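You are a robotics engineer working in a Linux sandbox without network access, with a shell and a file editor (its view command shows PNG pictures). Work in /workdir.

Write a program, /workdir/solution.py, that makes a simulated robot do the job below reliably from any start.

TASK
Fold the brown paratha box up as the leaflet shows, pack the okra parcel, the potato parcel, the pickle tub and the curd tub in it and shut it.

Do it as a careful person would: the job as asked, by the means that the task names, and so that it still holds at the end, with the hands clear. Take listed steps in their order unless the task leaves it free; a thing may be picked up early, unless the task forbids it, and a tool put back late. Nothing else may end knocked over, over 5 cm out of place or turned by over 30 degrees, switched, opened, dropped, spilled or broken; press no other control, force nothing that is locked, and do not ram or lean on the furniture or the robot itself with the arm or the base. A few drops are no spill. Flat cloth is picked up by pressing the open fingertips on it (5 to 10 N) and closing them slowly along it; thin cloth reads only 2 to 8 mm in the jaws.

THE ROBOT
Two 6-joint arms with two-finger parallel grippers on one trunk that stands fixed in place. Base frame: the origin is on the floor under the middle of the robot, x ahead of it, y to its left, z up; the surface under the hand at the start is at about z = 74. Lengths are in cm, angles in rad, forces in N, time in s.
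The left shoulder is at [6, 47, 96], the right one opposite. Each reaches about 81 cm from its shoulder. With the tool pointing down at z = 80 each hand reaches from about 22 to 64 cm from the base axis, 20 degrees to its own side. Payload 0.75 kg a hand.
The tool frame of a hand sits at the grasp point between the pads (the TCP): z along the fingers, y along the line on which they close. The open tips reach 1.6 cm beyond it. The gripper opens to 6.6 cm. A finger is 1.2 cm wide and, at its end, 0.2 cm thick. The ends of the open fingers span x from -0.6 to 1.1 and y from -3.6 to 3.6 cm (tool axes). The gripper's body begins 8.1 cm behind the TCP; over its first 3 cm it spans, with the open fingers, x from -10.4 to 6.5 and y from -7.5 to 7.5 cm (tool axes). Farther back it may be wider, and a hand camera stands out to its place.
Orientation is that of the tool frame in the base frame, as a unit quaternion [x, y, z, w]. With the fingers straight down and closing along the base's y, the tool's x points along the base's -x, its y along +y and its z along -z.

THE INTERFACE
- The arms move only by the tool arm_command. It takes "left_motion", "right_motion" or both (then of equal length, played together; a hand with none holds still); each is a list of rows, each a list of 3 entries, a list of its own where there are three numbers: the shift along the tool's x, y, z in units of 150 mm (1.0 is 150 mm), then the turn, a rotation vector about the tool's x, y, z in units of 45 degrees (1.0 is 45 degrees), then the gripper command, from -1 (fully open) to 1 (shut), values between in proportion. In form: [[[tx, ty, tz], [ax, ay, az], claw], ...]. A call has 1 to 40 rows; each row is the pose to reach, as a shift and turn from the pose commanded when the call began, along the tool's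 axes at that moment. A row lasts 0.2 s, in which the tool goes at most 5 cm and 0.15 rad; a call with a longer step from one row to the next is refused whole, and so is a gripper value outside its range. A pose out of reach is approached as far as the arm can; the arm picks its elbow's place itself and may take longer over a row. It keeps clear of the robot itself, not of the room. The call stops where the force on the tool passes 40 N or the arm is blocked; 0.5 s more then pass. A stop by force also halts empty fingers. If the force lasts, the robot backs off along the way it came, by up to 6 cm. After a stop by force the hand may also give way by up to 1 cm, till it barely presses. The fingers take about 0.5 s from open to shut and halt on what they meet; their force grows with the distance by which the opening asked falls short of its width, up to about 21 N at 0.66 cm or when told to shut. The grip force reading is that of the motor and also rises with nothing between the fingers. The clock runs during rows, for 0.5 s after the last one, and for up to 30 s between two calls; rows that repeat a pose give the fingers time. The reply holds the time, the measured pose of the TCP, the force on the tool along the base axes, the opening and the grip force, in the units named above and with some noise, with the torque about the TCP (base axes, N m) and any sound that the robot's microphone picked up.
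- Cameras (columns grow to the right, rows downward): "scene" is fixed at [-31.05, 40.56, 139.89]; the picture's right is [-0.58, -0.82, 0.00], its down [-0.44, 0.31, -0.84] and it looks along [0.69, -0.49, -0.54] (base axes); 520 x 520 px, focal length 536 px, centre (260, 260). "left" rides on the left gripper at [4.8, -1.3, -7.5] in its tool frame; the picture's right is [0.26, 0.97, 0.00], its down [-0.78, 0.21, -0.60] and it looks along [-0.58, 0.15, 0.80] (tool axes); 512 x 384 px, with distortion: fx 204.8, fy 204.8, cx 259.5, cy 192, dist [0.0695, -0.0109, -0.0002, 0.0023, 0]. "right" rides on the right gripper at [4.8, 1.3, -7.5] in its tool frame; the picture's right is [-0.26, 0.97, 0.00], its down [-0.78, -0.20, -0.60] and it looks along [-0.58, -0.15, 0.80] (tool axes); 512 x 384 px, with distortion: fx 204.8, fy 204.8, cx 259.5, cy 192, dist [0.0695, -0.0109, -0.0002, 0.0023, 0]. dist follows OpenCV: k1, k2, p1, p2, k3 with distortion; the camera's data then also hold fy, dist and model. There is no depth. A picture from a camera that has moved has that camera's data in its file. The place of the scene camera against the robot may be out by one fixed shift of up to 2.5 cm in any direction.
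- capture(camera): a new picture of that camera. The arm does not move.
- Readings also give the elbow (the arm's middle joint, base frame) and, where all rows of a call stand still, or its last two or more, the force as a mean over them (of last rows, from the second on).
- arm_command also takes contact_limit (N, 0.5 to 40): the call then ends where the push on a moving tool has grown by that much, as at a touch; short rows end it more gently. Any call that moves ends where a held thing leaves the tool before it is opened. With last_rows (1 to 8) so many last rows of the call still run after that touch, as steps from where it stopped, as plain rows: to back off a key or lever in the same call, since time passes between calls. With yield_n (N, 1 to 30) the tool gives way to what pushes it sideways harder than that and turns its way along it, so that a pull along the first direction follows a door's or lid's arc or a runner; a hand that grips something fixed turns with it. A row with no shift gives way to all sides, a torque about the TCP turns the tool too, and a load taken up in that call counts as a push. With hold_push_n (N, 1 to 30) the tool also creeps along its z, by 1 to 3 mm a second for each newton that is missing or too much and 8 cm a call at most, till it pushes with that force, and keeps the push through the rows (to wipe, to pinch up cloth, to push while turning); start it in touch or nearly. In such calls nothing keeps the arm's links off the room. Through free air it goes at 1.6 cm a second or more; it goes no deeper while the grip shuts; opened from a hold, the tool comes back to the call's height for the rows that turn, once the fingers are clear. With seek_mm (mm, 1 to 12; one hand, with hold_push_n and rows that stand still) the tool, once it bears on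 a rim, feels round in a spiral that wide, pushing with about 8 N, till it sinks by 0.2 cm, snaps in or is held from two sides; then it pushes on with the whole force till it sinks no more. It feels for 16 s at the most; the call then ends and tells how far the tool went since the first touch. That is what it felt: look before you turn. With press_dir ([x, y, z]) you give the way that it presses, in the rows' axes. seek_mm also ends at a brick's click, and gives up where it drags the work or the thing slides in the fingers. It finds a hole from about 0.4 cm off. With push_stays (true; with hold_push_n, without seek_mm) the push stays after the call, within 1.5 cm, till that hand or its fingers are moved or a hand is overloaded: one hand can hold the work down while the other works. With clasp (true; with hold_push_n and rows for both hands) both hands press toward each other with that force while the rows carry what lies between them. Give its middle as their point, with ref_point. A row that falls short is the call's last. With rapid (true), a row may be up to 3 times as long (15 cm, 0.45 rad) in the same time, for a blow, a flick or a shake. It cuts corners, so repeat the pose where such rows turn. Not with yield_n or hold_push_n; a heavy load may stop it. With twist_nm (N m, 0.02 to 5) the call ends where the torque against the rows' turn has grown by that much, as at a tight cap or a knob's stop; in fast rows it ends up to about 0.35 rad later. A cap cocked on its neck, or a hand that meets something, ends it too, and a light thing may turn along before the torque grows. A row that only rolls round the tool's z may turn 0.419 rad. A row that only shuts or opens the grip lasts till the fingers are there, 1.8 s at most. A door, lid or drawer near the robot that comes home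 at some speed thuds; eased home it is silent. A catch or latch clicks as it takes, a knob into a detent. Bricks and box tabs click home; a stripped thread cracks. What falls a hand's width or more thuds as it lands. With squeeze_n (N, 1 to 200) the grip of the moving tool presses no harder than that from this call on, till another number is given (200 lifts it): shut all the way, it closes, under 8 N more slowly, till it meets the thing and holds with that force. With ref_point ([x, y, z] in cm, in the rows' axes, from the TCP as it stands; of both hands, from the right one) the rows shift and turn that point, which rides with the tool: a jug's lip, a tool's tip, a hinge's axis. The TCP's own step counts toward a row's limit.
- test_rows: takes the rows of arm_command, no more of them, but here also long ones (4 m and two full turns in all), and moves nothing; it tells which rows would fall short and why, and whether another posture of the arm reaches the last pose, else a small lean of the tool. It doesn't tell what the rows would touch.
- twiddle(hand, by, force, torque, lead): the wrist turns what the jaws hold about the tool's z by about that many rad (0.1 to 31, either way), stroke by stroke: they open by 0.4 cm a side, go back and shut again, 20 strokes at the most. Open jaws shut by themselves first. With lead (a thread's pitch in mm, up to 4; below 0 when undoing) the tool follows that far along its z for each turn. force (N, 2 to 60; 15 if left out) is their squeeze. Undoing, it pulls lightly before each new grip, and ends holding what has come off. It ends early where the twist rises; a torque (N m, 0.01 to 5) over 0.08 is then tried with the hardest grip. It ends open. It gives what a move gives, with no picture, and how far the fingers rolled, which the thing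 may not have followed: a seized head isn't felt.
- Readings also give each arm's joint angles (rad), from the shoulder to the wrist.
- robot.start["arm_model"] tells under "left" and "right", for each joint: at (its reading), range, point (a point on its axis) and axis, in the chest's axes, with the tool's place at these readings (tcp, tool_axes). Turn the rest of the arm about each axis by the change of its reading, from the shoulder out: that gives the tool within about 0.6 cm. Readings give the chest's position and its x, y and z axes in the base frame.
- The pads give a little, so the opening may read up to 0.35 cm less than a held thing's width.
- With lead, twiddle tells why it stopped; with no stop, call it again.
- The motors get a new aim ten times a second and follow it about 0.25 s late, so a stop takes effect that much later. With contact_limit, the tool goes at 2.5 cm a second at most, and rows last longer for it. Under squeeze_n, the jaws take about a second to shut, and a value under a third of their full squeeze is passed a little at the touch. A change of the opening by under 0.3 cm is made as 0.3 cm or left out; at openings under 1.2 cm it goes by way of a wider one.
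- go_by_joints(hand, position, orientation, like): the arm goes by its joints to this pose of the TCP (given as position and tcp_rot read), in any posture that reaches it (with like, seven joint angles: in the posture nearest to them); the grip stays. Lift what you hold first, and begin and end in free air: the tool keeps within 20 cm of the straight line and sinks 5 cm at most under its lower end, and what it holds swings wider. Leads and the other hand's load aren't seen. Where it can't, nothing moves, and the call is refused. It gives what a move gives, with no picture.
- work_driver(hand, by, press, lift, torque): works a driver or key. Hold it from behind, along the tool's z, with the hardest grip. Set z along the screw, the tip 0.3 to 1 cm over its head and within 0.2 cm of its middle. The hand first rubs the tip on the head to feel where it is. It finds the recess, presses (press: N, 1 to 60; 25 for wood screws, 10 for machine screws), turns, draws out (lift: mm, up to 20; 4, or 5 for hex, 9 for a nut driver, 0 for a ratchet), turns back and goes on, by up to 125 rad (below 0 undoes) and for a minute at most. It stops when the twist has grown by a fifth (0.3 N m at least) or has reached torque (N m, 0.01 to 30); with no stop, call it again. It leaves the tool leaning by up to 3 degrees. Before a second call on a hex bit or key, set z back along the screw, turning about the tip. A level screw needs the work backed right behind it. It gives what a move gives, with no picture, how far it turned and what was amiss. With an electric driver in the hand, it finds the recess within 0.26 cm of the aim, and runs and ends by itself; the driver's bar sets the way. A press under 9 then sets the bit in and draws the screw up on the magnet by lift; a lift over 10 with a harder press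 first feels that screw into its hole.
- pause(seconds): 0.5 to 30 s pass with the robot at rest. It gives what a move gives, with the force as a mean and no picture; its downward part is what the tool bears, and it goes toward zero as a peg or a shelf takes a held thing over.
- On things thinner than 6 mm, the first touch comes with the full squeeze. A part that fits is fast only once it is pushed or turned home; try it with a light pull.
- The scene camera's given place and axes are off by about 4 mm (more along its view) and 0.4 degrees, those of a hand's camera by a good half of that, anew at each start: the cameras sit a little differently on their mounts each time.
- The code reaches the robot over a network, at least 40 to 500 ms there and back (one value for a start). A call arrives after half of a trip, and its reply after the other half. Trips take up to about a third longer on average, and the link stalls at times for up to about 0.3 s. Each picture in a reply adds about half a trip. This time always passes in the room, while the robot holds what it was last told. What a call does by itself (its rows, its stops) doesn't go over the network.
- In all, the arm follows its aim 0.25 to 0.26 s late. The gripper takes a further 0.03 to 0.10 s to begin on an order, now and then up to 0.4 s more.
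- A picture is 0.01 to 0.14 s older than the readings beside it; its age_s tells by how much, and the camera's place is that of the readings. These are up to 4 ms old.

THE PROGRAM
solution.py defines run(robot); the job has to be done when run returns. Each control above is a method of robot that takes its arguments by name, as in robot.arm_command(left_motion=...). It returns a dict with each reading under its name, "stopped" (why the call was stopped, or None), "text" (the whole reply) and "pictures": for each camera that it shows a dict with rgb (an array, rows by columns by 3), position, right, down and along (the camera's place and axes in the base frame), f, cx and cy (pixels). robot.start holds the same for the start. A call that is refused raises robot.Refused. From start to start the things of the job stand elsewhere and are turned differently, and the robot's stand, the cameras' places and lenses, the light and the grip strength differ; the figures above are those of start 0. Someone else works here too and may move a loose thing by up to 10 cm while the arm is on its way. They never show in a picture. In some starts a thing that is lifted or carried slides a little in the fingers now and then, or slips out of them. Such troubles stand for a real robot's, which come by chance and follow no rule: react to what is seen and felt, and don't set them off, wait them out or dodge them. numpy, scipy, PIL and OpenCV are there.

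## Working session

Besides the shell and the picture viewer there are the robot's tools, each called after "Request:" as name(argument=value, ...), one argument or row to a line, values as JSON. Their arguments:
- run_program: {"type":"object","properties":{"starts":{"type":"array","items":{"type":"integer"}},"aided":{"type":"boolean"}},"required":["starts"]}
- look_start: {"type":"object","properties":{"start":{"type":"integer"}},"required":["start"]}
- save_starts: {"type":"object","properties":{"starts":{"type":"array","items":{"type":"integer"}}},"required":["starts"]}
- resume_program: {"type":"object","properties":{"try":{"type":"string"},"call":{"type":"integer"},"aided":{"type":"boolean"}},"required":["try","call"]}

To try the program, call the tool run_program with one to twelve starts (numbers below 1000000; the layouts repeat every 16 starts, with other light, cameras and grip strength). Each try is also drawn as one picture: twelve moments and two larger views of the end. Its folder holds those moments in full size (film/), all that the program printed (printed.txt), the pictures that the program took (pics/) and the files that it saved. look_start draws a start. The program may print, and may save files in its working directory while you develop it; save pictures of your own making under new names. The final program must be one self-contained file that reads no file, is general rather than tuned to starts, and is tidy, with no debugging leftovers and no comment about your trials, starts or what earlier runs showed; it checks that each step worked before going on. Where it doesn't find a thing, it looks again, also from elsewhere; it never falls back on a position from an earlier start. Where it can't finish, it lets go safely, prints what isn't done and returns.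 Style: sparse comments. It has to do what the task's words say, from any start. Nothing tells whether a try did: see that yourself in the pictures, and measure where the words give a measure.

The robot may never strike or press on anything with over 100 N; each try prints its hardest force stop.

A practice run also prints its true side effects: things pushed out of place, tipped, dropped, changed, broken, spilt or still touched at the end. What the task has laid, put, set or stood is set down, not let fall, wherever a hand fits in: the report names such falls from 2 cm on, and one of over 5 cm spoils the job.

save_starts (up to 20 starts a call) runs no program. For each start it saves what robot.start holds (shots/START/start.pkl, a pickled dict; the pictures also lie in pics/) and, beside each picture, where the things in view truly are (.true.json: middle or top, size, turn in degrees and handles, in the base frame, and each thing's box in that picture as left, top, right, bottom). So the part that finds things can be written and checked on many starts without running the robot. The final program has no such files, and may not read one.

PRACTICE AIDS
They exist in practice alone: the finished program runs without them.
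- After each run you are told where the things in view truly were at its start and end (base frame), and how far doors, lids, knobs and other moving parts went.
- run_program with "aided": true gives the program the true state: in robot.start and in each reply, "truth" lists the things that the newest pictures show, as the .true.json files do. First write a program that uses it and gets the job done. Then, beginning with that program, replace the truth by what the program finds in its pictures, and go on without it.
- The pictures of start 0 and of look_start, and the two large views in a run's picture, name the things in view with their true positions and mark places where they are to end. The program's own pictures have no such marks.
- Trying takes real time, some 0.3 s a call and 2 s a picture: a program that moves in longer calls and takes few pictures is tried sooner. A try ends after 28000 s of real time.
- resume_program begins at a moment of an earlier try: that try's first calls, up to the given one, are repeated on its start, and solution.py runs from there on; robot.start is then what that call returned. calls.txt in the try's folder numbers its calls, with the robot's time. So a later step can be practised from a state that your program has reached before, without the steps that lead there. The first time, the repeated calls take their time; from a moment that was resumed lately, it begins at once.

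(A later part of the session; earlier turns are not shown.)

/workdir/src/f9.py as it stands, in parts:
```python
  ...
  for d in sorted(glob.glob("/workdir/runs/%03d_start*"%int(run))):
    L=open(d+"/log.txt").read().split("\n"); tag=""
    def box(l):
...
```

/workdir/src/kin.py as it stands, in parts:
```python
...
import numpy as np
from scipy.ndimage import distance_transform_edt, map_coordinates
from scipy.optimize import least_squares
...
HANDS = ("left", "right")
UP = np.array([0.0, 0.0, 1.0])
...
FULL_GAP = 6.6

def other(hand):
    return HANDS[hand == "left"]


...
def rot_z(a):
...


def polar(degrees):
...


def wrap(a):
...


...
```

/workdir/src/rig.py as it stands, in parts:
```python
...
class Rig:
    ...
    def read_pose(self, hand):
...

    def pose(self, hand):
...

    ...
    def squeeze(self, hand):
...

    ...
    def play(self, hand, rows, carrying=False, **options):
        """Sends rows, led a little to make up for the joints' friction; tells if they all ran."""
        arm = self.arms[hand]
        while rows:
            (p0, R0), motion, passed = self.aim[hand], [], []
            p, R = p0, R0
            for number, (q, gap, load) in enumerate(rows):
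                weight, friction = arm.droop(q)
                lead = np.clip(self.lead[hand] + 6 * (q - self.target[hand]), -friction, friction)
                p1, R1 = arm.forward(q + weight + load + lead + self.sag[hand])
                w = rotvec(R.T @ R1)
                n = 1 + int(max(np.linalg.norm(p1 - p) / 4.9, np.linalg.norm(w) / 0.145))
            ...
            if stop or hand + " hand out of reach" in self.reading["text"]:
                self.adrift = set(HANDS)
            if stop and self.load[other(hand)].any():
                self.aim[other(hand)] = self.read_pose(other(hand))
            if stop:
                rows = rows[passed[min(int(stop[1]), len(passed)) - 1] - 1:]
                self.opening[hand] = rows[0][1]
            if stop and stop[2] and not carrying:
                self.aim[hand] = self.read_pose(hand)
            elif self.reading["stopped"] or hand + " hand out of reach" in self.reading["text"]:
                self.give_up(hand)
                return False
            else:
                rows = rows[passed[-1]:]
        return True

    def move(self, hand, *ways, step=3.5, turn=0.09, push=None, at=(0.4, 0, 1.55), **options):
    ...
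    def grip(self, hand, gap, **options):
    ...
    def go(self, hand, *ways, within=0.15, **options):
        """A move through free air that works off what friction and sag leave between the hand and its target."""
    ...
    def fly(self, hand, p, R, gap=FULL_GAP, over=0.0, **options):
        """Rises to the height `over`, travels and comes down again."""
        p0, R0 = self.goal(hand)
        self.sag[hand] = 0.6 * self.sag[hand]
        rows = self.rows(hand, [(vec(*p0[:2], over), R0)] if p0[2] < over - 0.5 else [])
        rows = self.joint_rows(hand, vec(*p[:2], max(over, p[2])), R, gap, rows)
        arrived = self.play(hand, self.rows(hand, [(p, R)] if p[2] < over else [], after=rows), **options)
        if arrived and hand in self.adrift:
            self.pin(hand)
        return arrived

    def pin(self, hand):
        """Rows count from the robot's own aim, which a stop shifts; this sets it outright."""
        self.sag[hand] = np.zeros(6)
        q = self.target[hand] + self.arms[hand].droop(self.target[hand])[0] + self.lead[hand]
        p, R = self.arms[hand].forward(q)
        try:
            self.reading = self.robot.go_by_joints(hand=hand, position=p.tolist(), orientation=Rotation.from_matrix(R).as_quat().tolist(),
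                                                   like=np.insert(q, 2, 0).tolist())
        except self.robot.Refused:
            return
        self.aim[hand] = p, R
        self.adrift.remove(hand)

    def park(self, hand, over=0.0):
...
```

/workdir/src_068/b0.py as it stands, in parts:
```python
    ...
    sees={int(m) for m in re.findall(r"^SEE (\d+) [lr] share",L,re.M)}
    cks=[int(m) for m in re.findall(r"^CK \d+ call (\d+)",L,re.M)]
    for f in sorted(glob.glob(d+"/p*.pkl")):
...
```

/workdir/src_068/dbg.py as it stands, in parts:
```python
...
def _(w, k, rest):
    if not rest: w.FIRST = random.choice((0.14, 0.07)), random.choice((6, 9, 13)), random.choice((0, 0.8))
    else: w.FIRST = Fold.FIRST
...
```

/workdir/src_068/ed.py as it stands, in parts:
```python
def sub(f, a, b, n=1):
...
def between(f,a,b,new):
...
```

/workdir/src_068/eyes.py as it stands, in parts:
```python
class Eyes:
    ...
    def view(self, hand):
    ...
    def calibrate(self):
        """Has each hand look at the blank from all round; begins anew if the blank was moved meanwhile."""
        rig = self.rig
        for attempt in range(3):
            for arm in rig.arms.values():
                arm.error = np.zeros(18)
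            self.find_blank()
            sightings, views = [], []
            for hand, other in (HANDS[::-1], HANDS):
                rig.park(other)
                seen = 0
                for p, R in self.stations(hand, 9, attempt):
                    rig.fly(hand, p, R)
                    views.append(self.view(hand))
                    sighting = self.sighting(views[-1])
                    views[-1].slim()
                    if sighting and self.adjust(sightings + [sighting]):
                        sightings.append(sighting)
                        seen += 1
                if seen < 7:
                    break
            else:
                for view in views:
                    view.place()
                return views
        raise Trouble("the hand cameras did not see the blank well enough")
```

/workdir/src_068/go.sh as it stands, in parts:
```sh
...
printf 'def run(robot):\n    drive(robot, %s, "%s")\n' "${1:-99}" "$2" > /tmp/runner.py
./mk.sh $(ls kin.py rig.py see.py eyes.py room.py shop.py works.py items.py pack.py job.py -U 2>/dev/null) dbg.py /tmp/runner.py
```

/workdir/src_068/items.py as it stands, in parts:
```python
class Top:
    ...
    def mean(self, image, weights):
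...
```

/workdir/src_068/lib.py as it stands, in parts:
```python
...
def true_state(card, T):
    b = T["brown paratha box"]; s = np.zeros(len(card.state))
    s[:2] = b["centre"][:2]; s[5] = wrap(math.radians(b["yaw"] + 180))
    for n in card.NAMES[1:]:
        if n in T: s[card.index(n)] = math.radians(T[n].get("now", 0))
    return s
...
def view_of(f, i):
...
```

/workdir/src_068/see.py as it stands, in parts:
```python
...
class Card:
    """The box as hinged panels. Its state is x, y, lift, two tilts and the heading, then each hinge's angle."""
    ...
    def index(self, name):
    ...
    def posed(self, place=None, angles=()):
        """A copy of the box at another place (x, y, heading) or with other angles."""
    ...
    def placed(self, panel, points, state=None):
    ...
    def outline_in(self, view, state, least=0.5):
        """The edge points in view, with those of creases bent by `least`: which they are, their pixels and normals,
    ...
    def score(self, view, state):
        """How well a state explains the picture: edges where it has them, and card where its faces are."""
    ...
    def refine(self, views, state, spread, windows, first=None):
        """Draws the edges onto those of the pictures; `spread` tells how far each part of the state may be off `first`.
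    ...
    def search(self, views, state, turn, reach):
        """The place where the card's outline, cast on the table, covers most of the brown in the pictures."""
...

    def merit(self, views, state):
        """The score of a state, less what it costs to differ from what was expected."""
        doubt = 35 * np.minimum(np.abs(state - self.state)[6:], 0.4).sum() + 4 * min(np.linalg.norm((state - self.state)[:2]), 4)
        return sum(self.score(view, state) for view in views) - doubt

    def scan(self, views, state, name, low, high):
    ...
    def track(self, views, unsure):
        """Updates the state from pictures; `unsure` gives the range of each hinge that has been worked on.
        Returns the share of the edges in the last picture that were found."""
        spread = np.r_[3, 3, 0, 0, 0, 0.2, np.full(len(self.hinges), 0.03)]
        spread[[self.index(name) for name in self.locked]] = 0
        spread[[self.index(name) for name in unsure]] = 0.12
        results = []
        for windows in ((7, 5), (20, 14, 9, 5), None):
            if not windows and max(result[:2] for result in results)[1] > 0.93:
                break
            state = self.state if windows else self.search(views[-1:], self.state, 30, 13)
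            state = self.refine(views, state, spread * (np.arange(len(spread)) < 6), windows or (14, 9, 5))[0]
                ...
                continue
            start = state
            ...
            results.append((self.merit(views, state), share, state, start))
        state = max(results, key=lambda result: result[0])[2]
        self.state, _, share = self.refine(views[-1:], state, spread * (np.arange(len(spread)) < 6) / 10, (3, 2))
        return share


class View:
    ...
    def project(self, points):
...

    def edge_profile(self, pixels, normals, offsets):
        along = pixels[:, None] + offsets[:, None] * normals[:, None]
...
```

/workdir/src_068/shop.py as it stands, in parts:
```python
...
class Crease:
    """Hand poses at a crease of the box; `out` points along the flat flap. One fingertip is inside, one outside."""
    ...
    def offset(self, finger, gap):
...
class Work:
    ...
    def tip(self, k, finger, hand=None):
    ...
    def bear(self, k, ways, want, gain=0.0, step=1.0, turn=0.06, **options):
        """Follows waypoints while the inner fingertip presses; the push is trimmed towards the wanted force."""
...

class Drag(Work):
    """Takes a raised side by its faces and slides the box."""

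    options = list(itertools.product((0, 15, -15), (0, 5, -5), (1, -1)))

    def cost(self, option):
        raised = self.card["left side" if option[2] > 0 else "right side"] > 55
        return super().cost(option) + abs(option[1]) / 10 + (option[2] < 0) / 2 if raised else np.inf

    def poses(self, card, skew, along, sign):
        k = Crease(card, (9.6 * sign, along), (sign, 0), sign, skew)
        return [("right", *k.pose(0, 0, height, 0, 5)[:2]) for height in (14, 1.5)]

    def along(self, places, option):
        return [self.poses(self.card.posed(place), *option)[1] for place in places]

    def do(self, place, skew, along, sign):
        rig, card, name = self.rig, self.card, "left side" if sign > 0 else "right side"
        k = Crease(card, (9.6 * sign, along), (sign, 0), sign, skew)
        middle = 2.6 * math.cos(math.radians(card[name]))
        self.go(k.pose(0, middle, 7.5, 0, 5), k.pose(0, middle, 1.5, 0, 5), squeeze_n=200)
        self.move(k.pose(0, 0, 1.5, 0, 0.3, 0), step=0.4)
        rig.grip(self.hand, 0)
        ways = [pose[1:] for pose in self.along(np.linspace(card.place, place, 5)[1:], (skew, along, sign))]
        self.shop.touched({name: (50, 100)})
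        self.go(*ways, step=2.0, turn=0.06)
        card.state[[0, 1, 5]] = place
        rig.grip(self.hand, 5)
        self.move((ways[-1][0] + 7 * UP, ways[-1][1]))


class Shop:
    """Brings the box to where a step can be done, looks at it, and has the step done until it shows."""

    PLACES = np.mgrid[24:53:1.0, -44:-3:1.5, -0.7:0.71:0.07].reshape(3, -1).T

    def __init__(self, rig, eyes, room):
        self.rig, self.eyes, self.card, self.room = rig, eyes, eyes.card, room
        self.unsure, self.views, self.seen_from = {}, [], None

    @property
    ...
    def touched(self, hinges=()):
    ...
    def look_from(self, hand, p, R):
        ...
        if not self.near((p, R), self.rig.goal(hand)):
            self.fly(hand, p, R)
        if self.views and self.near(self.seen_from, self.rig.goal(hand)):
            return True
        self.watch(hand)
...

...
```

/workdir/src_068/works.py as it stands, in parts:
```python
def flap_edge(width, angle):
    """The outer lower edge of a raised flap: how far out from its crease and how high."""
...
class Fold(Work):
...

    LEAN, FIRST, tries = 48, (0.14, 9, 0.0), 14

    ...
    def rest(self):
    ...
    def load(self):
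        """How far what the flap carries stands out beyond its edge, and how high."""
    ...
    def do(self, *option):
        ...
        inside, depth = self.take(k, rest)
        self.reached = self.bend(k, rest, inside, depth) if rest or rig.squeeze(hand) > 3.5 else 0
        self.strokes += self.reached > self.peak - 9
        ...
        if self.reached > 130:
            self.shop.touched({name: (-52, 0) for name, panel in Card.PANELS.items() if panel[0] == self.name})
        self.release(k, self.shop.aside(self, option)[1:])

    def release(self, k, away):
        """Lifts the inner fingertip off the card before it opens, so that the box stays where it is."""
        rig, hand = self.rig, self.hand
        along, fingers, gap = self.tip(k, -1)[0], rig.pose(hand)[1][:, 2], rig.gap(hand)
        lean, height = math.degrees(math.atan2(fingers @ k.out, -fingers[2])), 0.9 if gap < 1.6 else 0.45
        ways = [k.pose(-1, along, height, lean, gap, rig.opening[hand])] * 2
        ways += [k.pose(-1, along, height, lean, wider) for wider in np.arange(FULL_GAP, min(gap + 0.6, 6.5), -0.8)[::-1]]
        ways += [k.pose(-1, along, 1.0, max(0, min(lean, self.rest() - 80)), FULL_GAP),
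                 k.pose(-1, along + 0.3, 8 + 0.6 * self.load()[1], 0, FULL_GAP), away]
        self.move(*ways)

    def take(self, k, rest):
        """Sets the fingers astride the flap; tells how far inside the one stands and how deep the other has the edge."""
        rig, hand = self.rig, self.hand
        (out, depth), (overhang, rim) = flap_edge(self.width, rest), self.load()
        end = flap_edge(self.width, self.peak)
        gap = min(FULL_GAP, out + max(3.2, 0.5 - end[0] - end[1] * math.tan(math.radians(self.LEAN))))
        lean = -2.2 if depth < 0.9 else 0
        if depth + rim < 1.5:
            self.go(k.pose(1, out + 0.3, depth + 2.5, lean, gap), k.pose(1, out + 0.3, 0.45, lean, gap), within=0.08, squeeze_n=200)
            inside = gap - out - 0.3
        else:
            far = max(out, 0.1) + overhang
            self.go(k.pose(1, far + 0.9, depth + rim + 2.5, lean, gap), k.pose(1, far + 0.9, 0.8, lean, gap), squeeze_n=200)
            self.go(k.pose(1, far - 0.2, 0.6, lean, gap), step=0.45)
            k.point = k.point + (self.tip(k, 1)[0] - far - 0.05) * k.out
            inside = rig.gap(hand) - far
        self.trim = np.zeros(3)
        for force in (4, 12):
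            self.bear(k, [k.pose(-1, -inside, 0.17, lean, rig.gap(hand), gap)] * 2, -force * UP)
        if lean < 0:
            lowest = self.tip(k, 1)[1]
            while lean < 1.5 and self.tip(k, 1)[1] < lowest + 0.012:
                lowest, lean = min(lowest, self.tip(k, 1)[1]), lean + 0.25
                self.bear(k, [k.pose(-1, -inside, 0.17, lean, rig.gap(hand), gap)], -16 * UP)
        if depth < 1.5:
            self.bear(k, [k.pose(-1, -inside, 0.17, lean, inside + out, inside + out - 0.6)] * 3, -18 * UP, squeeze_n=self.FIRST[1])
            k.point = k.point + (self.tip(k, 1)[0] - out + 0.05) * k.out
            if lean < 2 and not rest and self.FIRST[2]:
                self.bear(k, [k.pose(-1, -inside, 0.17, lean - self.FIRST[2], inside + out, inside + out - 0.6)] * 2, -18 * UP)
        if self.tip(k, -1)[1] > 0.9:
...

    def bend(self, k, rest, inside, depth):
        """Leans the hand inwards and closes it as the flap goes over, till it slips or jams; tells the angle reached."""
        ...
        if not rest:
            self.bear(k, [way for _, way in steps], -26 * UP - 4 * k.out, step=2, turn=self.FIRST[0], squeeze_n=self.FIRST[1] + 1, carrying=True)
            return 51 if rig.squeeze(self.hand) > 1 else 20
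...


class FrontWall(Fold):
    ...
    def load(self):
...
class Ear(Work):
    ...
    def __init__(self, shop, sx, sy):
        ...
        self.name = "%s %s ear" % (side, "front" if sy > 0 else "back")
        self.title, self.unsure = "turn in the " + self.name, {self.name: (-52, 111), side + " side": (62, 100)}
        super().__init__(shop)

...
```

```bash
cd /workdir/src; cp -r /workdir/src /workdir/src_069; python3 - <<'EOF'
from ed import *
sub("see.py",'''    def merit(self, views, state):''','''    def hunt(self, view, state):
        """A few places nearby at which the edges in view fall well on edges of the picture."""
        which, _, normals, _ = (part[::2] for part in self.outline_in(view, state))
        maps = view.edge_maps(8)
        kind = np.round(np.arctan2(normals[:, 1], normals[:, 0]) / math.pi * 8).astype(int) % 8
        points = self.placed(self.edge_panel[which], self.edge[which], state) - state[:3]
        shifts, turns = np.mgrid[-10:10.1:0.5, -10:10.1:0.5, 0:1].transpose(1, 2, 3, 0), np.arange(-0.3, 0.31, 0.05)
        scores = []
        for turn in turns:
            pixels = np.clip(view.project(state[:3] + points @ rot_z(-turn) + shifts), 0, np.subtract(maps.shape[:0:-1], 1)).astype(int)
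            scores.append(maps[kind, pixels[..., 1], pixels[..., 0]].sum(-1))
        scores = np.array(scores)
        peaks = np.argwhere(scores == maximum_filter(scores, 5))
        best = peaks[np.argsort(-scores[tuple(peaks.T)])[:6]]
        return [state + np.append(shifts[i, j, 0, :2], turns[k]) @ np.eye(len(state))[[0, 1, 5]] for k, i, j in best]

    def merit(self, views, state):''')
between("see.py",'''        results = []
        for windows in ((7, 5)''','''        state = max(results, key=lambda result: result[0])[2]''','''        placing, results = spread * (np.arange(len(spread)) < 6), []

        def settle(start):
            if any(np.abs(start - result[3]).max() < 0.1 for result in results):
                return
            state = start
            for _ in range(2 if unsure else 1):
                for name, (low, high) in unsure.items():
                    state = self.scan(views, state, name, low, high)
                first = np.where(np.abs(state - self.state) < 0.2, self.state, state)
                state, _, share = self.refine(views, state, spread, (7, 4, 3, 2), first)
            results.append((self.merit(views, state), share, state, start))

        for windows in ((7, 5), (20, 14, 9, 5)):
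            settle(self.refine(views, self.state, placing, windows)[0])
        if max(result[:2] for result in results)[1] < 0.93:
            settle(self.refine(views, self.search(views[-1:], self.state, 30, 13), placing, (14, 9, 5))[0])
            found = [self.refine(views, state, placing, (7, 5))[0] for state in self.hunt(views[-1], self.state)]
            for state in sorted(found, key=lambda state: -self.merit(views, state))[:2]:
                settle(state)
''')
sub("see.py","spread * (np.arange(len(spread)) < 6) / 10","placing / 10")
sub("see.py",'''    def edge_profile(self''','''    def edge_maps(self, count):
        """For each of some directions, how much each pixel speaks for an edge across it nearby."""
        maps = []
        for x, y in map(polar, np.arange(count) * 180 / count):
            power = np.float32(x * x * self.tensor[0] + 2 * x * y * self.tensor[1] + y * y * self.tensor[2])
            edge = cv2.GaussianBlur(cv2.dilate(power / (power + 0.04 ** 2), np.ones((3, 3))), (0, 0), 1.5)
            maps.append((edge - 0.35) * self.clear)
        return np.array(maps)

    def edge_profile(self''')
sub("kin.py","import distance_transform_edt, map_coordinates","import distance_transform_edt, map_coordinates, maximum_filter")
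EOF
cat ed.py; grep -n "state = max(results" see.py
cat > b3.py <<'EOF'
"""tracker with displaced priors: b3.py stride size"""
from lib import *
from multiprocessing import Pool
B=[]
for d in sorted(glob.glob("/workdir/runs/068_start*")):
    i=int(d.split("start")[1]); L=open(d+"/log.txt").read()
    sees={int(m) for m in re.findall(r"^SEE (\d+) [lr]\d share",L,re.M)}; cks=[int(m) for m in re.findall(r"^CK \d+ call (\d+)",L,re.M)]
    if i in (12,15): continue
    B+=[(f,i,sum(int(f[-8:-4])>k for k in cks)) for f in sorted(glob.glob(d+"/p*.pkl")) if int(f[-8:-4]) in sees]
B=[b for k,b in enumerate(B) if k%int(sys.argv[1])==0 or b[2]==10 and b[1] in (9,14,22)]
H=Card.hunt
def one(a):
    f,i,step=a; v,d=view_of(f,i); c=Card(); n=int(f[-8:-4]); T=d["truth"]; b=T["brown paratha box"]
    if b["tilt"]>1.5 or n-b["call"]>1: return None
    t=true_state(c,T); s=d["state"].copy(); c.locked=d["locked"]; uns={k:r for k,r in d["unsure"].items() if k not in c.locked}
    if any(T[k]["call"]>=n-1 and abs(s-t)[c.index(k)]>0.7 for k in c.NAMES[1:] if k in T): return None
    rng=np.random.default_rng(n+i); S=float(sys.argv[2]); s[[0,1,5]]=t[[0,1,5]]+np.r_[S*polar(rng.uniform(0,360))*rng.uniform(0.3,1),rng.uniform(-0.025,0.025)*S]; out=[]
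    for h in (lambda *a:[],H):
        Card.hunt=h; c.state=s.copy(); t0=time.time(); sh=c.track([v],uns); e=c.state-t
        out+=[np.linalg.norm(e[:2])<1.3 and abs(wrap(e[5]))<0.06,sh,time.time()-t0]
    c.state=s; return (i,n,step,*out,c.score(v,c.state))
with Pool(2) as p: R=[r for r in p.map(one,B) if r]
A=np.array(R,float); print(len(A),"old ok %.2f t %.2f  new ok %.2f t %.2f"%(A[:,3].mean(),A[:,5].mean(),A[:,6].mean(),A[:,8].mean()))
print("bad:"," ".join("%d:%d(s%d %.2f)"%(r[0],r[1],r[2],r[7]) for r in R if not r[6]))
EOF
time python3 b3.py 9 8
```

```text
def sub(f, a, b, n=1):
    s=open(f).read(); assert s.count(a)>=1, (f,a); assert n==0 or s.count(a)==n, (f,a,s.count(a)); open(f,"w").write(s.replace(a,b))
def between(f,a,b,new):
    s=open(f).read(); i=s.index(a); j=s.index(b,i) if b else len(s); open(f,"w").write(s[:i]+new+s[j:])
248:        state = max(results, key=lambda result: result[0])[2]
130 old ok 0.91 t 0.37  new ok 0.96 t 0.60
bad: 19:699(s7 0.95) 22:989(s10 0.44) 22:996(s10 0.62) 22:998(s10 0.27) 22:1000(s10 0.67)
real	1m10.353s
user	2m8.386s
sys	0m1.820s
```

```bash
cd /workdir/src; python3 t17.py 68 22 987,989 | grep -v "^    "; python3 t17.py 68 19 699 | grep -v "^    "; grep "SEE 699" ../runs/068_start19/log.txt; python3 b3.py 7 4
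```

```text
prior [ 34.35 -22.52] 17 back wall=90 lid=52 lid flap=63
true  [ 34.  -19.9] 17 back wall=90 lid=49 lid flap=63 merit 76
got   [ 33.61 -20.09] 15 back wall=90 lid=51 lid flap=62 0.9545454545454546 1.0s
prior [ 33.61 -20.09] 15 back wall=90 lid=51 lid flap=62
true  [ 34.  -19.9] 17 back wall=90 lid=49 lid flap=63 merit 195
got   [ 33.6  -19.93] 16 back wall=90 lid=50 lid flap=64 0.9561752988047809 0.4s
prior [ 34.07 -20.74] -1 
true  [ 33.8 -20.4] 0  merit 155
got   [ 34.11 -21.12] -1  1.0 0.0s
SEE 699 r1 share 1.00 [ 34.11 -21.12] -1 err [ 0.31 -0.72] -0.5 
165 old ok 0.96 t 0.27  new ok 0.97 t 0.36
bad: 19:237(s2 0.75) 22:989(s10 0.43) 22:996(s10 0.83) 22:998(s10 0.58) 22:1000(s10 0.59)
```

```bash
cd /workdir/src; python3 - <<'EOF'
from ed import *
# naming
sub("kin.py","def other(hand):","def partner(hand):")
sub("rig.py","other(hand)","partner(hand)",0)
for f in ("shop.py","pack.py"): sub(f,'HANDS[hand == "left"]',"partner(hand)",0)
sub("eyes.py","""            for hand, other in (HANDS[::-1], HANDS):
                rig.park(other)""","""            for hand in HANDS[::-1]:
                rig.park(partner(hand))""")
# repeated stops
sub("rig.py","""        arm = self.arms[hand]
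        while rows:""","""        arm, stuck = self.arms[hand], None
        while rows:""")
sub("rig.py","""                self.aim[hand] = self.read_pose(hand)
            elif""","""                self.aim[hand] = self.read_pose(hand)
                rows, stuck = rows[len(rows) == stuck:], len(rows)
            elif""")
sub("rig.py","""        if arrived and hand in self.adrift:
            self.pin(hand)""","""        if arrived and not options.get("carrying"):
            self.pin(hand)""")
sub("rig.py","""this sets it outright.\"\"\"
""","""this sets it outright.\"\"\"
        if hand not in self.adrift:
            return
""")
sub("shop.py","""            self.fly(hand, p, R)
        if self.views and""","""            self.fly(hand, p, R)
        self.rig.pin(hand)
        if self.views and""")
# drag
between("shop.py","class Drag(Work):","class Shop:",'''class Drag(Work):
    """Slides the box by a raised side, or else with the fingertips pressed on its floor."""

    options = list(itertools.product((0, 15, -15), (0, 5, -5), (9.6, -9.6, 4, -4)))

    def cost(self, option):
        skew, along, across = option
        if abs(across) > 9 and self.card["left side" if across > 0 else "right side"] < 55:
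            return np.inf
        return super().cost(option) + abs(along) / 10 + (across < 0) / 2 + 0.8 * (abs(across) < 9)

    @staticmethod
    def crease(card, skew, along, across):
        return Crease(card, (across, along), (np.sign(across), 0), np.sign(across), skew)

    def poses(self, card, *option):
        k = self.crease(card, *option)
        return [("right", *k.pose(0, 0, height, 0, 5)[:2]) for height in (14, 1.5 if abs(option[2]) > 9 else 0.2)]

    def along(self, places, option):
        return [self.poses(self.card.posed(place), *option)[1] for place in places]

    def do(self, place, *option):
        rig, card, k = self.rig, self.card, self.crease(self.card, *option)
        ways = [pose[1:] for pose in self.along(np.linspace(card.place, place, 5), option)]
        if abs(option[2]) > 9:
            name = "left side" if option[2] > 0 else "right side"
            middle = 2.6 * math.cos(math.radians(card[name]))
            self.shop.touched({name: (50, 100)})
            self.go(k.pose(0, middle, 7.5, 0, 5), k.pose(0, middle, 1.5, 0, 5), squeeze_n=200)
            self.move(k.pose(0, 0, 1.5, 0, 0.3, 0), step=0.4)
            rig.grip(self.hand, 0)
            self.go(*ways[1:], step=2.0, turn=0.06)
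            rig.grip(self.hand, 5)
        else:
            self.shop.touched()
            self.go(k.pose(0, 0, 7.5, 0, 5), k.pose(0, 0, 1, 0, 5), within=0.3)
            self.move(*ways[:1] * 3, *ways[1:], step=1.0, turn=0.04, push=-12 * UP, at=k.offset(0, 5))
        card.state[[0, 1, 5]] = place
        self.move((ways[-1][0] + 7 * UP, ways[-1][1]))


''')
# fold
sub("works.py","LEAN, FIRST, tries = 48, (0.14, 9, 0.0), 14","LEAN, FIRST, tries = 48, (6, 0.012), 20")
sub("works.py","{name: (-52, 0)","{name: (-84, 0)")
sub("works.py","{self.name: (-52, 111)","{self.name: (-84, 111)")
between("works.py","    def release(self, k, away):","    def bend(self",'''    def release(self, k, away):
        """Lets the flap spring back; the inner fingertip holds the box meanwhile, unless the flap lies on it."""
        rig, hand = self.rig, self.hand
        along, fingers, gap = self.tip(k, -1)[0], rig.pose(hand)[1][:, 2], rig.gap(hand)
        lean = math.degrees(math.atan2(fingers @ k.out, -fingers[2]))
        if gap > 1.6:
            self.bear(k, [k.pose(-1, along, 0.17, lean, wider) for wider in np.arange(FULL_GAP, min(gap, 6.5), -0.4)[::-1]], -18 * UP)
            ways = [k.pose(-1, along - 0.2, 1.5, lean, FULL_GAP)]
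        else:
            ways = [k.pose(-1, along, 0.9, lean, gap, rig.opening[hand])] * 2
            ways += [k.pose(-1, along, 0.9, lean, wider) for wider in np.arange(FULL_GAP, gap + 0.6, -0.8)[::-1]]
            ways += [k.pose(-1, along, 1.0, max(0, min(lean, self.rest() - 80)), FULL_GAP)]
        self.move(*ways, k.pose(-1, along + 0.3, 8 + 0.6 * self.load()[1], 0, FULL_GAP), away)

    def take(self, k, rest):
        """Sets the fingers astride the flap; tells how far inside the one stands and how deep the other has the edge."""
        rig, hand = self.rig, self.hand
        (out, depth), (overhang, rim) = flap_edge(self.width, rest), self.load()
        end = flap_edge(self.width, self.peak)
        gap = min(FULL_GAP, out + max(3.2, 0.5 - end[0] - end[1] * math.tan(math.radians(self.LEAN))))
        far, flat, self.trim = max(out, 0.1) + overhang, depth + rim < 0.9, np.zeros(3)
        lean = -2.2 if flat else 0
        self.go(*(k.pose(1, far + 0.9, height, 1.6 * lean, gap) for height in (depth + rim + 2.5, 0.8)), squeeze_n=200)
        if flat:
            self.bear(k, [k.pose(1, far + 0.8, 0, 1.6 * lean, gap)] * 3 + [k.pose(1, far - 0.7, 0, 1.6 * lean, gap)], -6 * UP, step=0.3)
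        else:
            self.go(k.pose(1, far - 0.2, min(0.6, depth + rim - 0.5), 0, gap), step=0.45)
        k.point = k.point + min(self.tip(k, 1)[0] - far - 0.05, 0.2) * k.out
        inside = rig.gap(hand) - far
        for force in (6, 12):
            self.bear(k, [k.pose(-1, -inside, 0.17, lean, rig.gap(hand), gap)] * 2, -force * UP)
        lowest = self.tip(k, 1)[1]
        while flat and lean < 1.5 and self.tip(k, 1)[1] < lowest + self.FIRST[1]:
            lowest, lean = min(lowest, self.tip(k, 1)[1]), lean + 0.25
            self.bear(k, [k.pose(-1, -inside, 0.17, lean, rig.gap(hand), gap)], -16 * UP)
        if depth < 1.5:
            self.bear(k, [k.pose(-1, -inside, 0.17, lean, inside + out, inside + out - 0.6)] * 3, -18 * UP, squeeze_n=self.FIRST[0])
            k.point = k.point + (self.tip(k, 1)[0] - out + 0.05) * k.out
        if self.tip(k, -1)[1] > 0.9:
            raise Balked
        return -self.tip(k, -1)[0], depth - self.tip(k, 1)[1]

''')
sub("works.py","turn=self.FIRST[0], squeeze_n=self.FIRST[1] + 1","turn=0.14, squeeze_n=self.FIRST[0] + 1")
sub("works.py","rig.squeeze(hand) > 3.5","rig.squeeze(hand) > 2.5")
sub("dbg.py","random.choice((0.14, 0.07)), random.choice((6, 9, 13)), random.choice((0, 0.8))","random.choice((4.5, 6.5)), random.choice((0.012, 0.004))")
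EOF
grep -n "depth < 1.5" works.py
```

```text
95:        if depth < 1.5:
```

```bash
cd /workdir/src; wc -l *.py; cat pack.py
```

```text
    16 b0.py
    26 b1.py
    15 b2.py
    24 b3.py
    13 c1.py
    15 cks.py
   158 dbg.py
     4 ed.py
   103 eyes.py
     8 f1.py
     9 f2.py
    28 f3.py
    29 f4.py
    28 f5.py
    23 f6.py
    27 f7.py
    21 f8.py
    15 f9.py
    23 folds.py
   111 items.py
    60 job.py
   170 kin.py
    21 lg.py
    38 lib.py
    14 main.py
    19 p1.py
    17 p2.py
   263 pack.py
    16 ph.py
    11 r1.py
   191 rig.py
    34 room.py
   332 see.py
   307 shop.py
    20 t1.py
    34 t10.py
    76 t11.py
     7 t12.py
     8 t13.py
     9 t14.py
     9 t15.py
    23 t16.py
    17 t17.py
    12 t2.py
    26 t3.py
    21 t4.py
    13 t5.py
    23 t6.py
    25 t7.py
    25 t8.py
    10 t9.py
   405 works.py
  2952 total


class Shut(Work):
    """Lifts the lid over from behind, then spans it with the open fingers, which bend its flap in behind the front wall."""

    title, tries = "shut the lid with its flaps inside", 3
    options = [(0,), (12,), (24,), (-12,)]
    shapes = [{}, {"back wall": 90, "lid": 20}]
    SWING = [(25, 10, 16), (45, 14, 14), (65, 16, 11), (80, 18, 9), (90, 20, 8), (90, 35, 9), (90, 50, 12), (90, 62, 14.5)]
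    LOOKOUTS = (7, 25, 19), (-10, 24, 22)

    @staticmethod
    def hinge(card, skew):
        return Crease(card, (0, -9.95), (0, -1), 1, skew)

    @staticmethod
    def spanning(k, lid, lean, gap, off=0.15):
        return k.pose(1, *on_lid(90, lid, 14.52, off), lean, gap)

    def tucking(self, k, lid, flap):
        along, down = vec(4.8, 0.2) + 3.2 * polar(flap)
        return self.spanning(k, lid, math.degrees(math.atan2(down, along)) + lid - 90, math.hypot(along, down))

    def lifting(self, k, wall, lid, flap):
        """The way of the shut fingers down behind the lid, in under it and up with it."""
        swing = [station for station in self.SWING if sum(station[:2]) > min(wall + lid + 5, 135)]
        under, end = on_lid(wall, lid, swing[0][2], 3), on_lid(wall, lid, 19.22)
        if wall + lid < 30:
            under = vec(21, np.clip(end[1] - 1.2, 0.5, 1.5))
        behind = max(under[0], end[0], end[0] + 4.5 * polar(wall + lid + flap)[0]) + 2.2
        entry = [k.pose(0, *place, -50, 0) for place in ((behind, max(16, under[1])), (behind, max(2.5, under[1])), under)]
        return entry, [k.pose(1, *on_lid(w, l, d, 0.15), -50 + 0.6 * max(0, w + l - 125), 0) for w, l, d in swing]

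    def poses(self, card, skew):
        k, slid = self.hinge(card, skew), self.hinge(card.posed(card.place + card.towards(0, 3)), skew)
        entry, swing = self.lifting(k, 18, 0, 60)
        look = Crease(card, (-5, -4), (0, -1), 1).pose(0, 0, 18, 0, 0)
        ways = [look] + entry + swing[::2] + [self.spanning(slid, 62, -34, FULL_GAP), self.tucking(slid, 81, 100), self.spanning(slid, 90, 0, 3)]
        return [("right", p, R) for p, R, _ in ways]

    def observe(self, lid, low=45):
        """Has the left hand look at the lid from two places in front of the box."""
        card, shop = self.card, self.shop
        card["back wall"], card["lid"] = 90, lid
        shop.touched({"back wall": (low, 96), "lid": (15, 99), "lid flap": (25, 99)})
        for place in self.LOOKOUTS:
            shop.fly("left", *shop.vantage("left", card.at(0, 3, 3), card.at(*place)))
            share = shop.track("left")
        return share > 0.5

    def done(self):
        return self.card["back wall"] + self.card["lid"] > 173

    def do(self, skew):
        rig, card, shop = self.rig, self.card, self.shop
        k = self.hinge(card, skew)
        entry, swing = self.lifting(k, card["back wall"], card["lid"], card["lid flap"])
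        shop.fly("right", *entry[0])
        self.go(*entry[1:], squeeze_n=200, within=0.3)
        card["back wall"], card["lid"] = 90, 52
        self.move(*swing, step=1.5)
        self.move(*(self.spanning(k, 62, -34, gap) for gap in (0, 3, FULL_GAP)))
        card.state[:2] += card.towards(0, 2)[:2]
        if not self.observe(52, 84):
            raise Balked
        k = self.hinge(card, skew)
        self.go(*(self.spanning(k, lid, lean, FULL_GAP) for lid, lean in ((62, -34), (66, -10), (70, 5))), step=0.8)
        for stations in (((70, 75), (70, 90), (70, 105), (70, 113)), ((75, 113), (80, 113)), ((81, 100),)):
            self.move(*(self.tucking(k, *station) for station in stations), step=0.3)
        self.move(*(self.spanning(k, *station) for station in ((82, 12, 5.6), (82, -8, 5.6), (85, -5, 3), (90, 0, 3))), step=0.6)
        self.move(*[self.spanning(k, 90, 0, 3)] * 2, push=-8 * UP)
        card["lid flap"] = 86
        self.move(self.spanning(k, 90, 0, 3, 2), step=1)
        self.move(self.spanning(k, 90, 0, 3, 14))

    def check(self, option):
        return self.observe(90) and self.done()


class Pack(Shut):
    """Carries the things into the box; what one hand cannot bring there is first set down between the hands."""

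    title, shapes = "pack the box", [{}, {"back wall": 90}]
    GRASPS = list(itertools.product((0, 12, 24, -12), (0, 10, -10, 17, -17)))
    SPOTS = np.mgrid[24:53:2.0, -22:23:2.0].reshape(2, -1).T
    SEARCH = [(45, 14), (42, -6), (42, 32), (58, 8), (36, -26), (30, 10)]

    def __init__(self, shop, items):
        super().__init__(shop)
        self.items, self.overview, self.misses = items, None, collections.Counter()

    def liking(self, places):
        return np.minimum(-31 - places[:, 1], 0) / 4

    def slot(self, item, card):
        x, y, heading = item.slot
        return vec(*card.at(x, y, 0.2), card.heading + math.radians(heading))

    def poses(self, card, skew):
        return super().poses(card, skew) + [("right", *self.hold(self.slot(item, card), skew, 0)) for item in self.items[:2]]

    def packed(self, item):
        if item.place is None:
            return False
        off = item.place - self.slot(item, self.card)
        return np.abs(off[:2] @ rot_z(self.card.heading)[:2, :2]).max() < 1.1 and (isinstance(item, Tub) or abs(math.sin(off[3])) < 0.2)

    def check(self, option):
        return all(map(self.packed, self.items))

    @staticmethod
    def hold(places, skew, tilt):
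        """The pose of a hand that holds a thing at this place, with the fingers leaning sideways and along their closing line."""
        R = rot_z(places[..., 3] - math.pi / 2) @ rot_about(0, math.radians(tilt)) @ DOWN @ rot_y(math.radians(skew))
        return places[..., :3] + (1.1 + 0.012 * abs(tilt)) * UP - R @ vec(0.3, 0, 1.55), R

    def in_box(self, points):
        """How far points lie inside the walls of the box."""
        return 9.45 - np.abs((points[..., :2] - self.card.centre[:2]) @ rot_z(self.card.heading)[:2, :2]).max(-1)

    def free(self, item, points):
        """How far points are from the other things and the walls of the box."""
        others = [other.apart(points) for other in self.items if other is not item and other.place is not None]
        return np.minimum.reduce(others + [np.abs(self.in_box(points))])

    def ease(self, hand, item, places):
        """For each grasp and place: the merit of the best way round to hold the thing, and the place turned that way."""
        arm = self.rig.arms[hand]
        turned = places[:, None] + item.TURNS[:, None] * (0, 0, 0, 1)
        tips = np.array([(x * (item.WIDTH / 2 + 0.7), y * 0.7, 0) for x in (1, -1) for y in (1, -1)])
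        room = self.free(item, turned[..., None, :3] + tips @ rot_z(-turned[..., 3])).min(-1) + 0.5
        merit = []
        for skew, tilt in self.GRASPS:
            p, R = self.hold(turned, skew, tilt)
            slack = np.minimum.reduce([arm.slack(p, R), arm.slack(p + 7 * UP, R), room, np.ones_like(room)])
            spin = np.abs(arm.joints_for(p, R)[0][..., 5])
            cost = 0.1 * spin + abs(skew) / 120 + 0.75 * (tilt / 10) ** 2 + 0.25 * self.misses[item, hand, (skew, tilt)]
            merit.append(slack - 1 + 4 * np.minimum(slack - 0.2, 0) - cost)
        return np.max(merit, -1), turned[np.arange(len(places)), np.argmax(merit, -1)]

    def leg(self, hand, item, sources, targets):
        """The merits of carries from a place to places, or from places to a place, and a function that gives one of them."""
        (take, sources), (put, targets) = self.ease(hand, item, sources), self.ease(hand, item, targets)
        merit, grasp = (take + put).max(0), (take + put).argmax(0)
        return merit, lambda k: (hand, self.GRASPS[grasp[k]], sources[grasp[k], k % sources.shape[1]], targets[grasp[k], k % targets.shape[1]])

    def spots(self, item):
        """Places on the bare table where a thing can be set down."""
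        headings = np.radians(np.arange(0, 180, 30) if isinstance(item, Parcel) else [0])
        places = np.array([(x, y, TABLE, heading) for x, y in self.SPOTS for heading in headings])
        outline = np.mgrid[-1:2, -1:1.1:0.5, 0:1].reshape(3, -1).T * vec(*np.add(item.HALF, item.RADIUS) + (1.5, 0.7), 0)
        points = places[:, None, :3] + outline @ rot_z(-places[:, 3])
        room, view = self.shop.room, self.overview
        pixels = view.project(points)
        covered = (view.sample(view.clear, pixels) - view.sample(view.bare, pixels)).mean(1)
        slack = np.minimum.reduce([room.clearance(points), points[..., 0].min(1) - room.edge, self.free(item, points).min(1) - 1,
                                   -2 - self.in_box(points).max(1), 2 - 6 * covered])
        return places[slack > 0], np.minimum(slack[slack > 0], 1.5) / 2

    def route(self, item):
        """The next carry of a thing: hand, grasp, and where it is taken and set down."""
        here, slot = item.place[None], self.slot(item, self.card)[None]
        merit, carry = max((self.leg(hand, item, here, slot) for hand in HANDS), key=lambda leg: leg[0][0])
        best, way = merit[0], carry(0)
        if best < -2:
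            spots, liking = self.spots(item)
            for giver, taker in (HANDS, HANDS[::-1]) if len(spots) else ():
                merit, carry = self.leg(giver, item, here, spots)
                merit = merit + self.leg(taker, item, spots, slot)[0] + liking - 1
                if merit.max() > best:
                    best, way = merit.max(), carry(merit.argmax())
        if best < -25:
            raise Trouble("the hands do not reach the " + item.name)
        return way

    def foot(self, point):
        return TABLE + (0.2 if self.in_box(point) > 0 else 0.4 if self.shop.room.clearance(point[None] * (1, 1, 0) + TABLE * UP) < -1 else 0)

    def sight(self, item, view, near, reach):
        if not item.spot(view, vec(*near[:2], self.foot(near[:3])), reach):
            return False
        return item.spot(view, vec(*item.place[:2], self.foot(item.place[:3])), 0.5)

    def find(self, item):
        """Looks for a thing round where it was last seen, then all over the table."""
        shop = self.shop
        for x, y in ([] if item.place is None else [item.place[:2]]) + self.SEARCH + [self.card.centre[:2]]:
            hand, target = HANDS[int(y < -12)], vec(x, y, TABLE + 2)
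            self.rig.park(partner(hand), shop.over)
            shop.fly(hand, *shop.vantage(hand, target, target + (-10, 5 if hand == "left" else -5, 22)))
            self.overview = shop.eyes.view(hand)
            found = [other for other in self.items if (other is item or not self.packed(other)) and self.sight(other, self.overview, target, 27)]
            if item in found:
                return
        raise Trouble("the %s was not found" % item.name)

    def fetch(self, item):
        """Hovers over a thing till it is where the hand expects it, and carries it on."""
        rig, shop = self.rig, self.shop
        hand, grasp, source, target = self.route(item)
        (p, R), gap = self.hold(source, *grasp), 6.2 - 0.035 * abs(grasp[1])
        rig.park(partner(hand), shop.over)
        shop.fly(hand, p + 8 * UP, R, gap)
        seen = self.sight(item, shop.eyes.view(hand), source, 12)
        turn = wrap(2 * (item.place[3] - source[3])) / 2 if isinstance(item, Parcel) else 0
        if seen and (np.linalg.norm(item.place[:2] - source[:2]) > 1.3 or abs(turn) > 0.15):
            return
        self.misses[item, hand, grasp] += 1
        if not seen:
            return self.find(item)
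        p, R = self.hold(vec(*item.place[:3], source[3] + turn), *grasp)
        self.go((p + 3 * UP, R), hand=hand)
        self.move((p, R), hand=hand, step=1.0)
        if rig.pose(hand)[0][2] > p[2] + 0.45:
            raise Balked
        rig.grip(hand, 0, squeeze_n=5)
        rig.grip(hand, 0)
        arrived = self.bring(hand, item, *self.hold(target, *grasp))
        if not arrived:
            self.bring(hand, item, p, R)
        p, R = rig.goal(hand)
        rig.grip(hand, min(rig.gap(hand) + 1.0, FULL_GAP))
        self.move((p + 3 * UP, R), (p + 8 * UP, R, gap), hand=hand)
        item.place = target if arrived else vec(*p[:2], *item.place[2:])
        view = shop.eyes.view(hand)
        self.recheck(view)
        if not (arrived and self.sight(item, view, target, 6)):
            self.find(item)

    def recheck(self, view):
        """Follows the box if a picture plainly shows it elsewhere."""
        card = self.card.posed()
        seen = len(card.outline_in(view, card.state)[0]) > 120 and card.track([view], {}) > 0.7
        if seen and np.abs((card.place - self.card.place) * (1, 1, 12)).max() > 1:
            self.card.state[[0, 1, 5]] = card.place

    def holds(self, hand, item):
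        return item.WIDTH - 0.9 < self.rig.gap(hand) < item.WIDTH + 0.7

    def bring(self, hand, item, p, R):
        """Lifts the held thing no higher than need be and sets it down at a pose; tells if nothing went amiss."""
        rig = self.rig
        p0, R0 = rig.goal(hand)
        height = p[2] + (7.5 if self.in_box(np.linspace(p0, p, 12)).max() > -8 else 4.6)
        return (self.holds(hand, item) and rig.go(hand, (vec(*p0[:2], height), R0), within=0.3, carrying=True)
                and self.holds(hand, item) and rig.fly(hand, p + 4 * UP, R, 0, height, carrying=True)
                and rig.go(hand, (p + 3.1 * UP, R), carrying=True) and self.holds(hand, item)
                and rig.move(hand, (p + 0.05 * UP, R), step=0.8, carrying=True))

    def do(self, skew):
        for item in self.items:
            for _ in range(9):
                if item.place is None:
                    self.find(item)
                if self.packed(item):
                    break
                try:
                    self.fetch(item)
                except Balked:
                    self.shop.withdraw(1.2)
                    self.find(item)
            else:
                raise Trouble("could not pack the " + item.name)
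```

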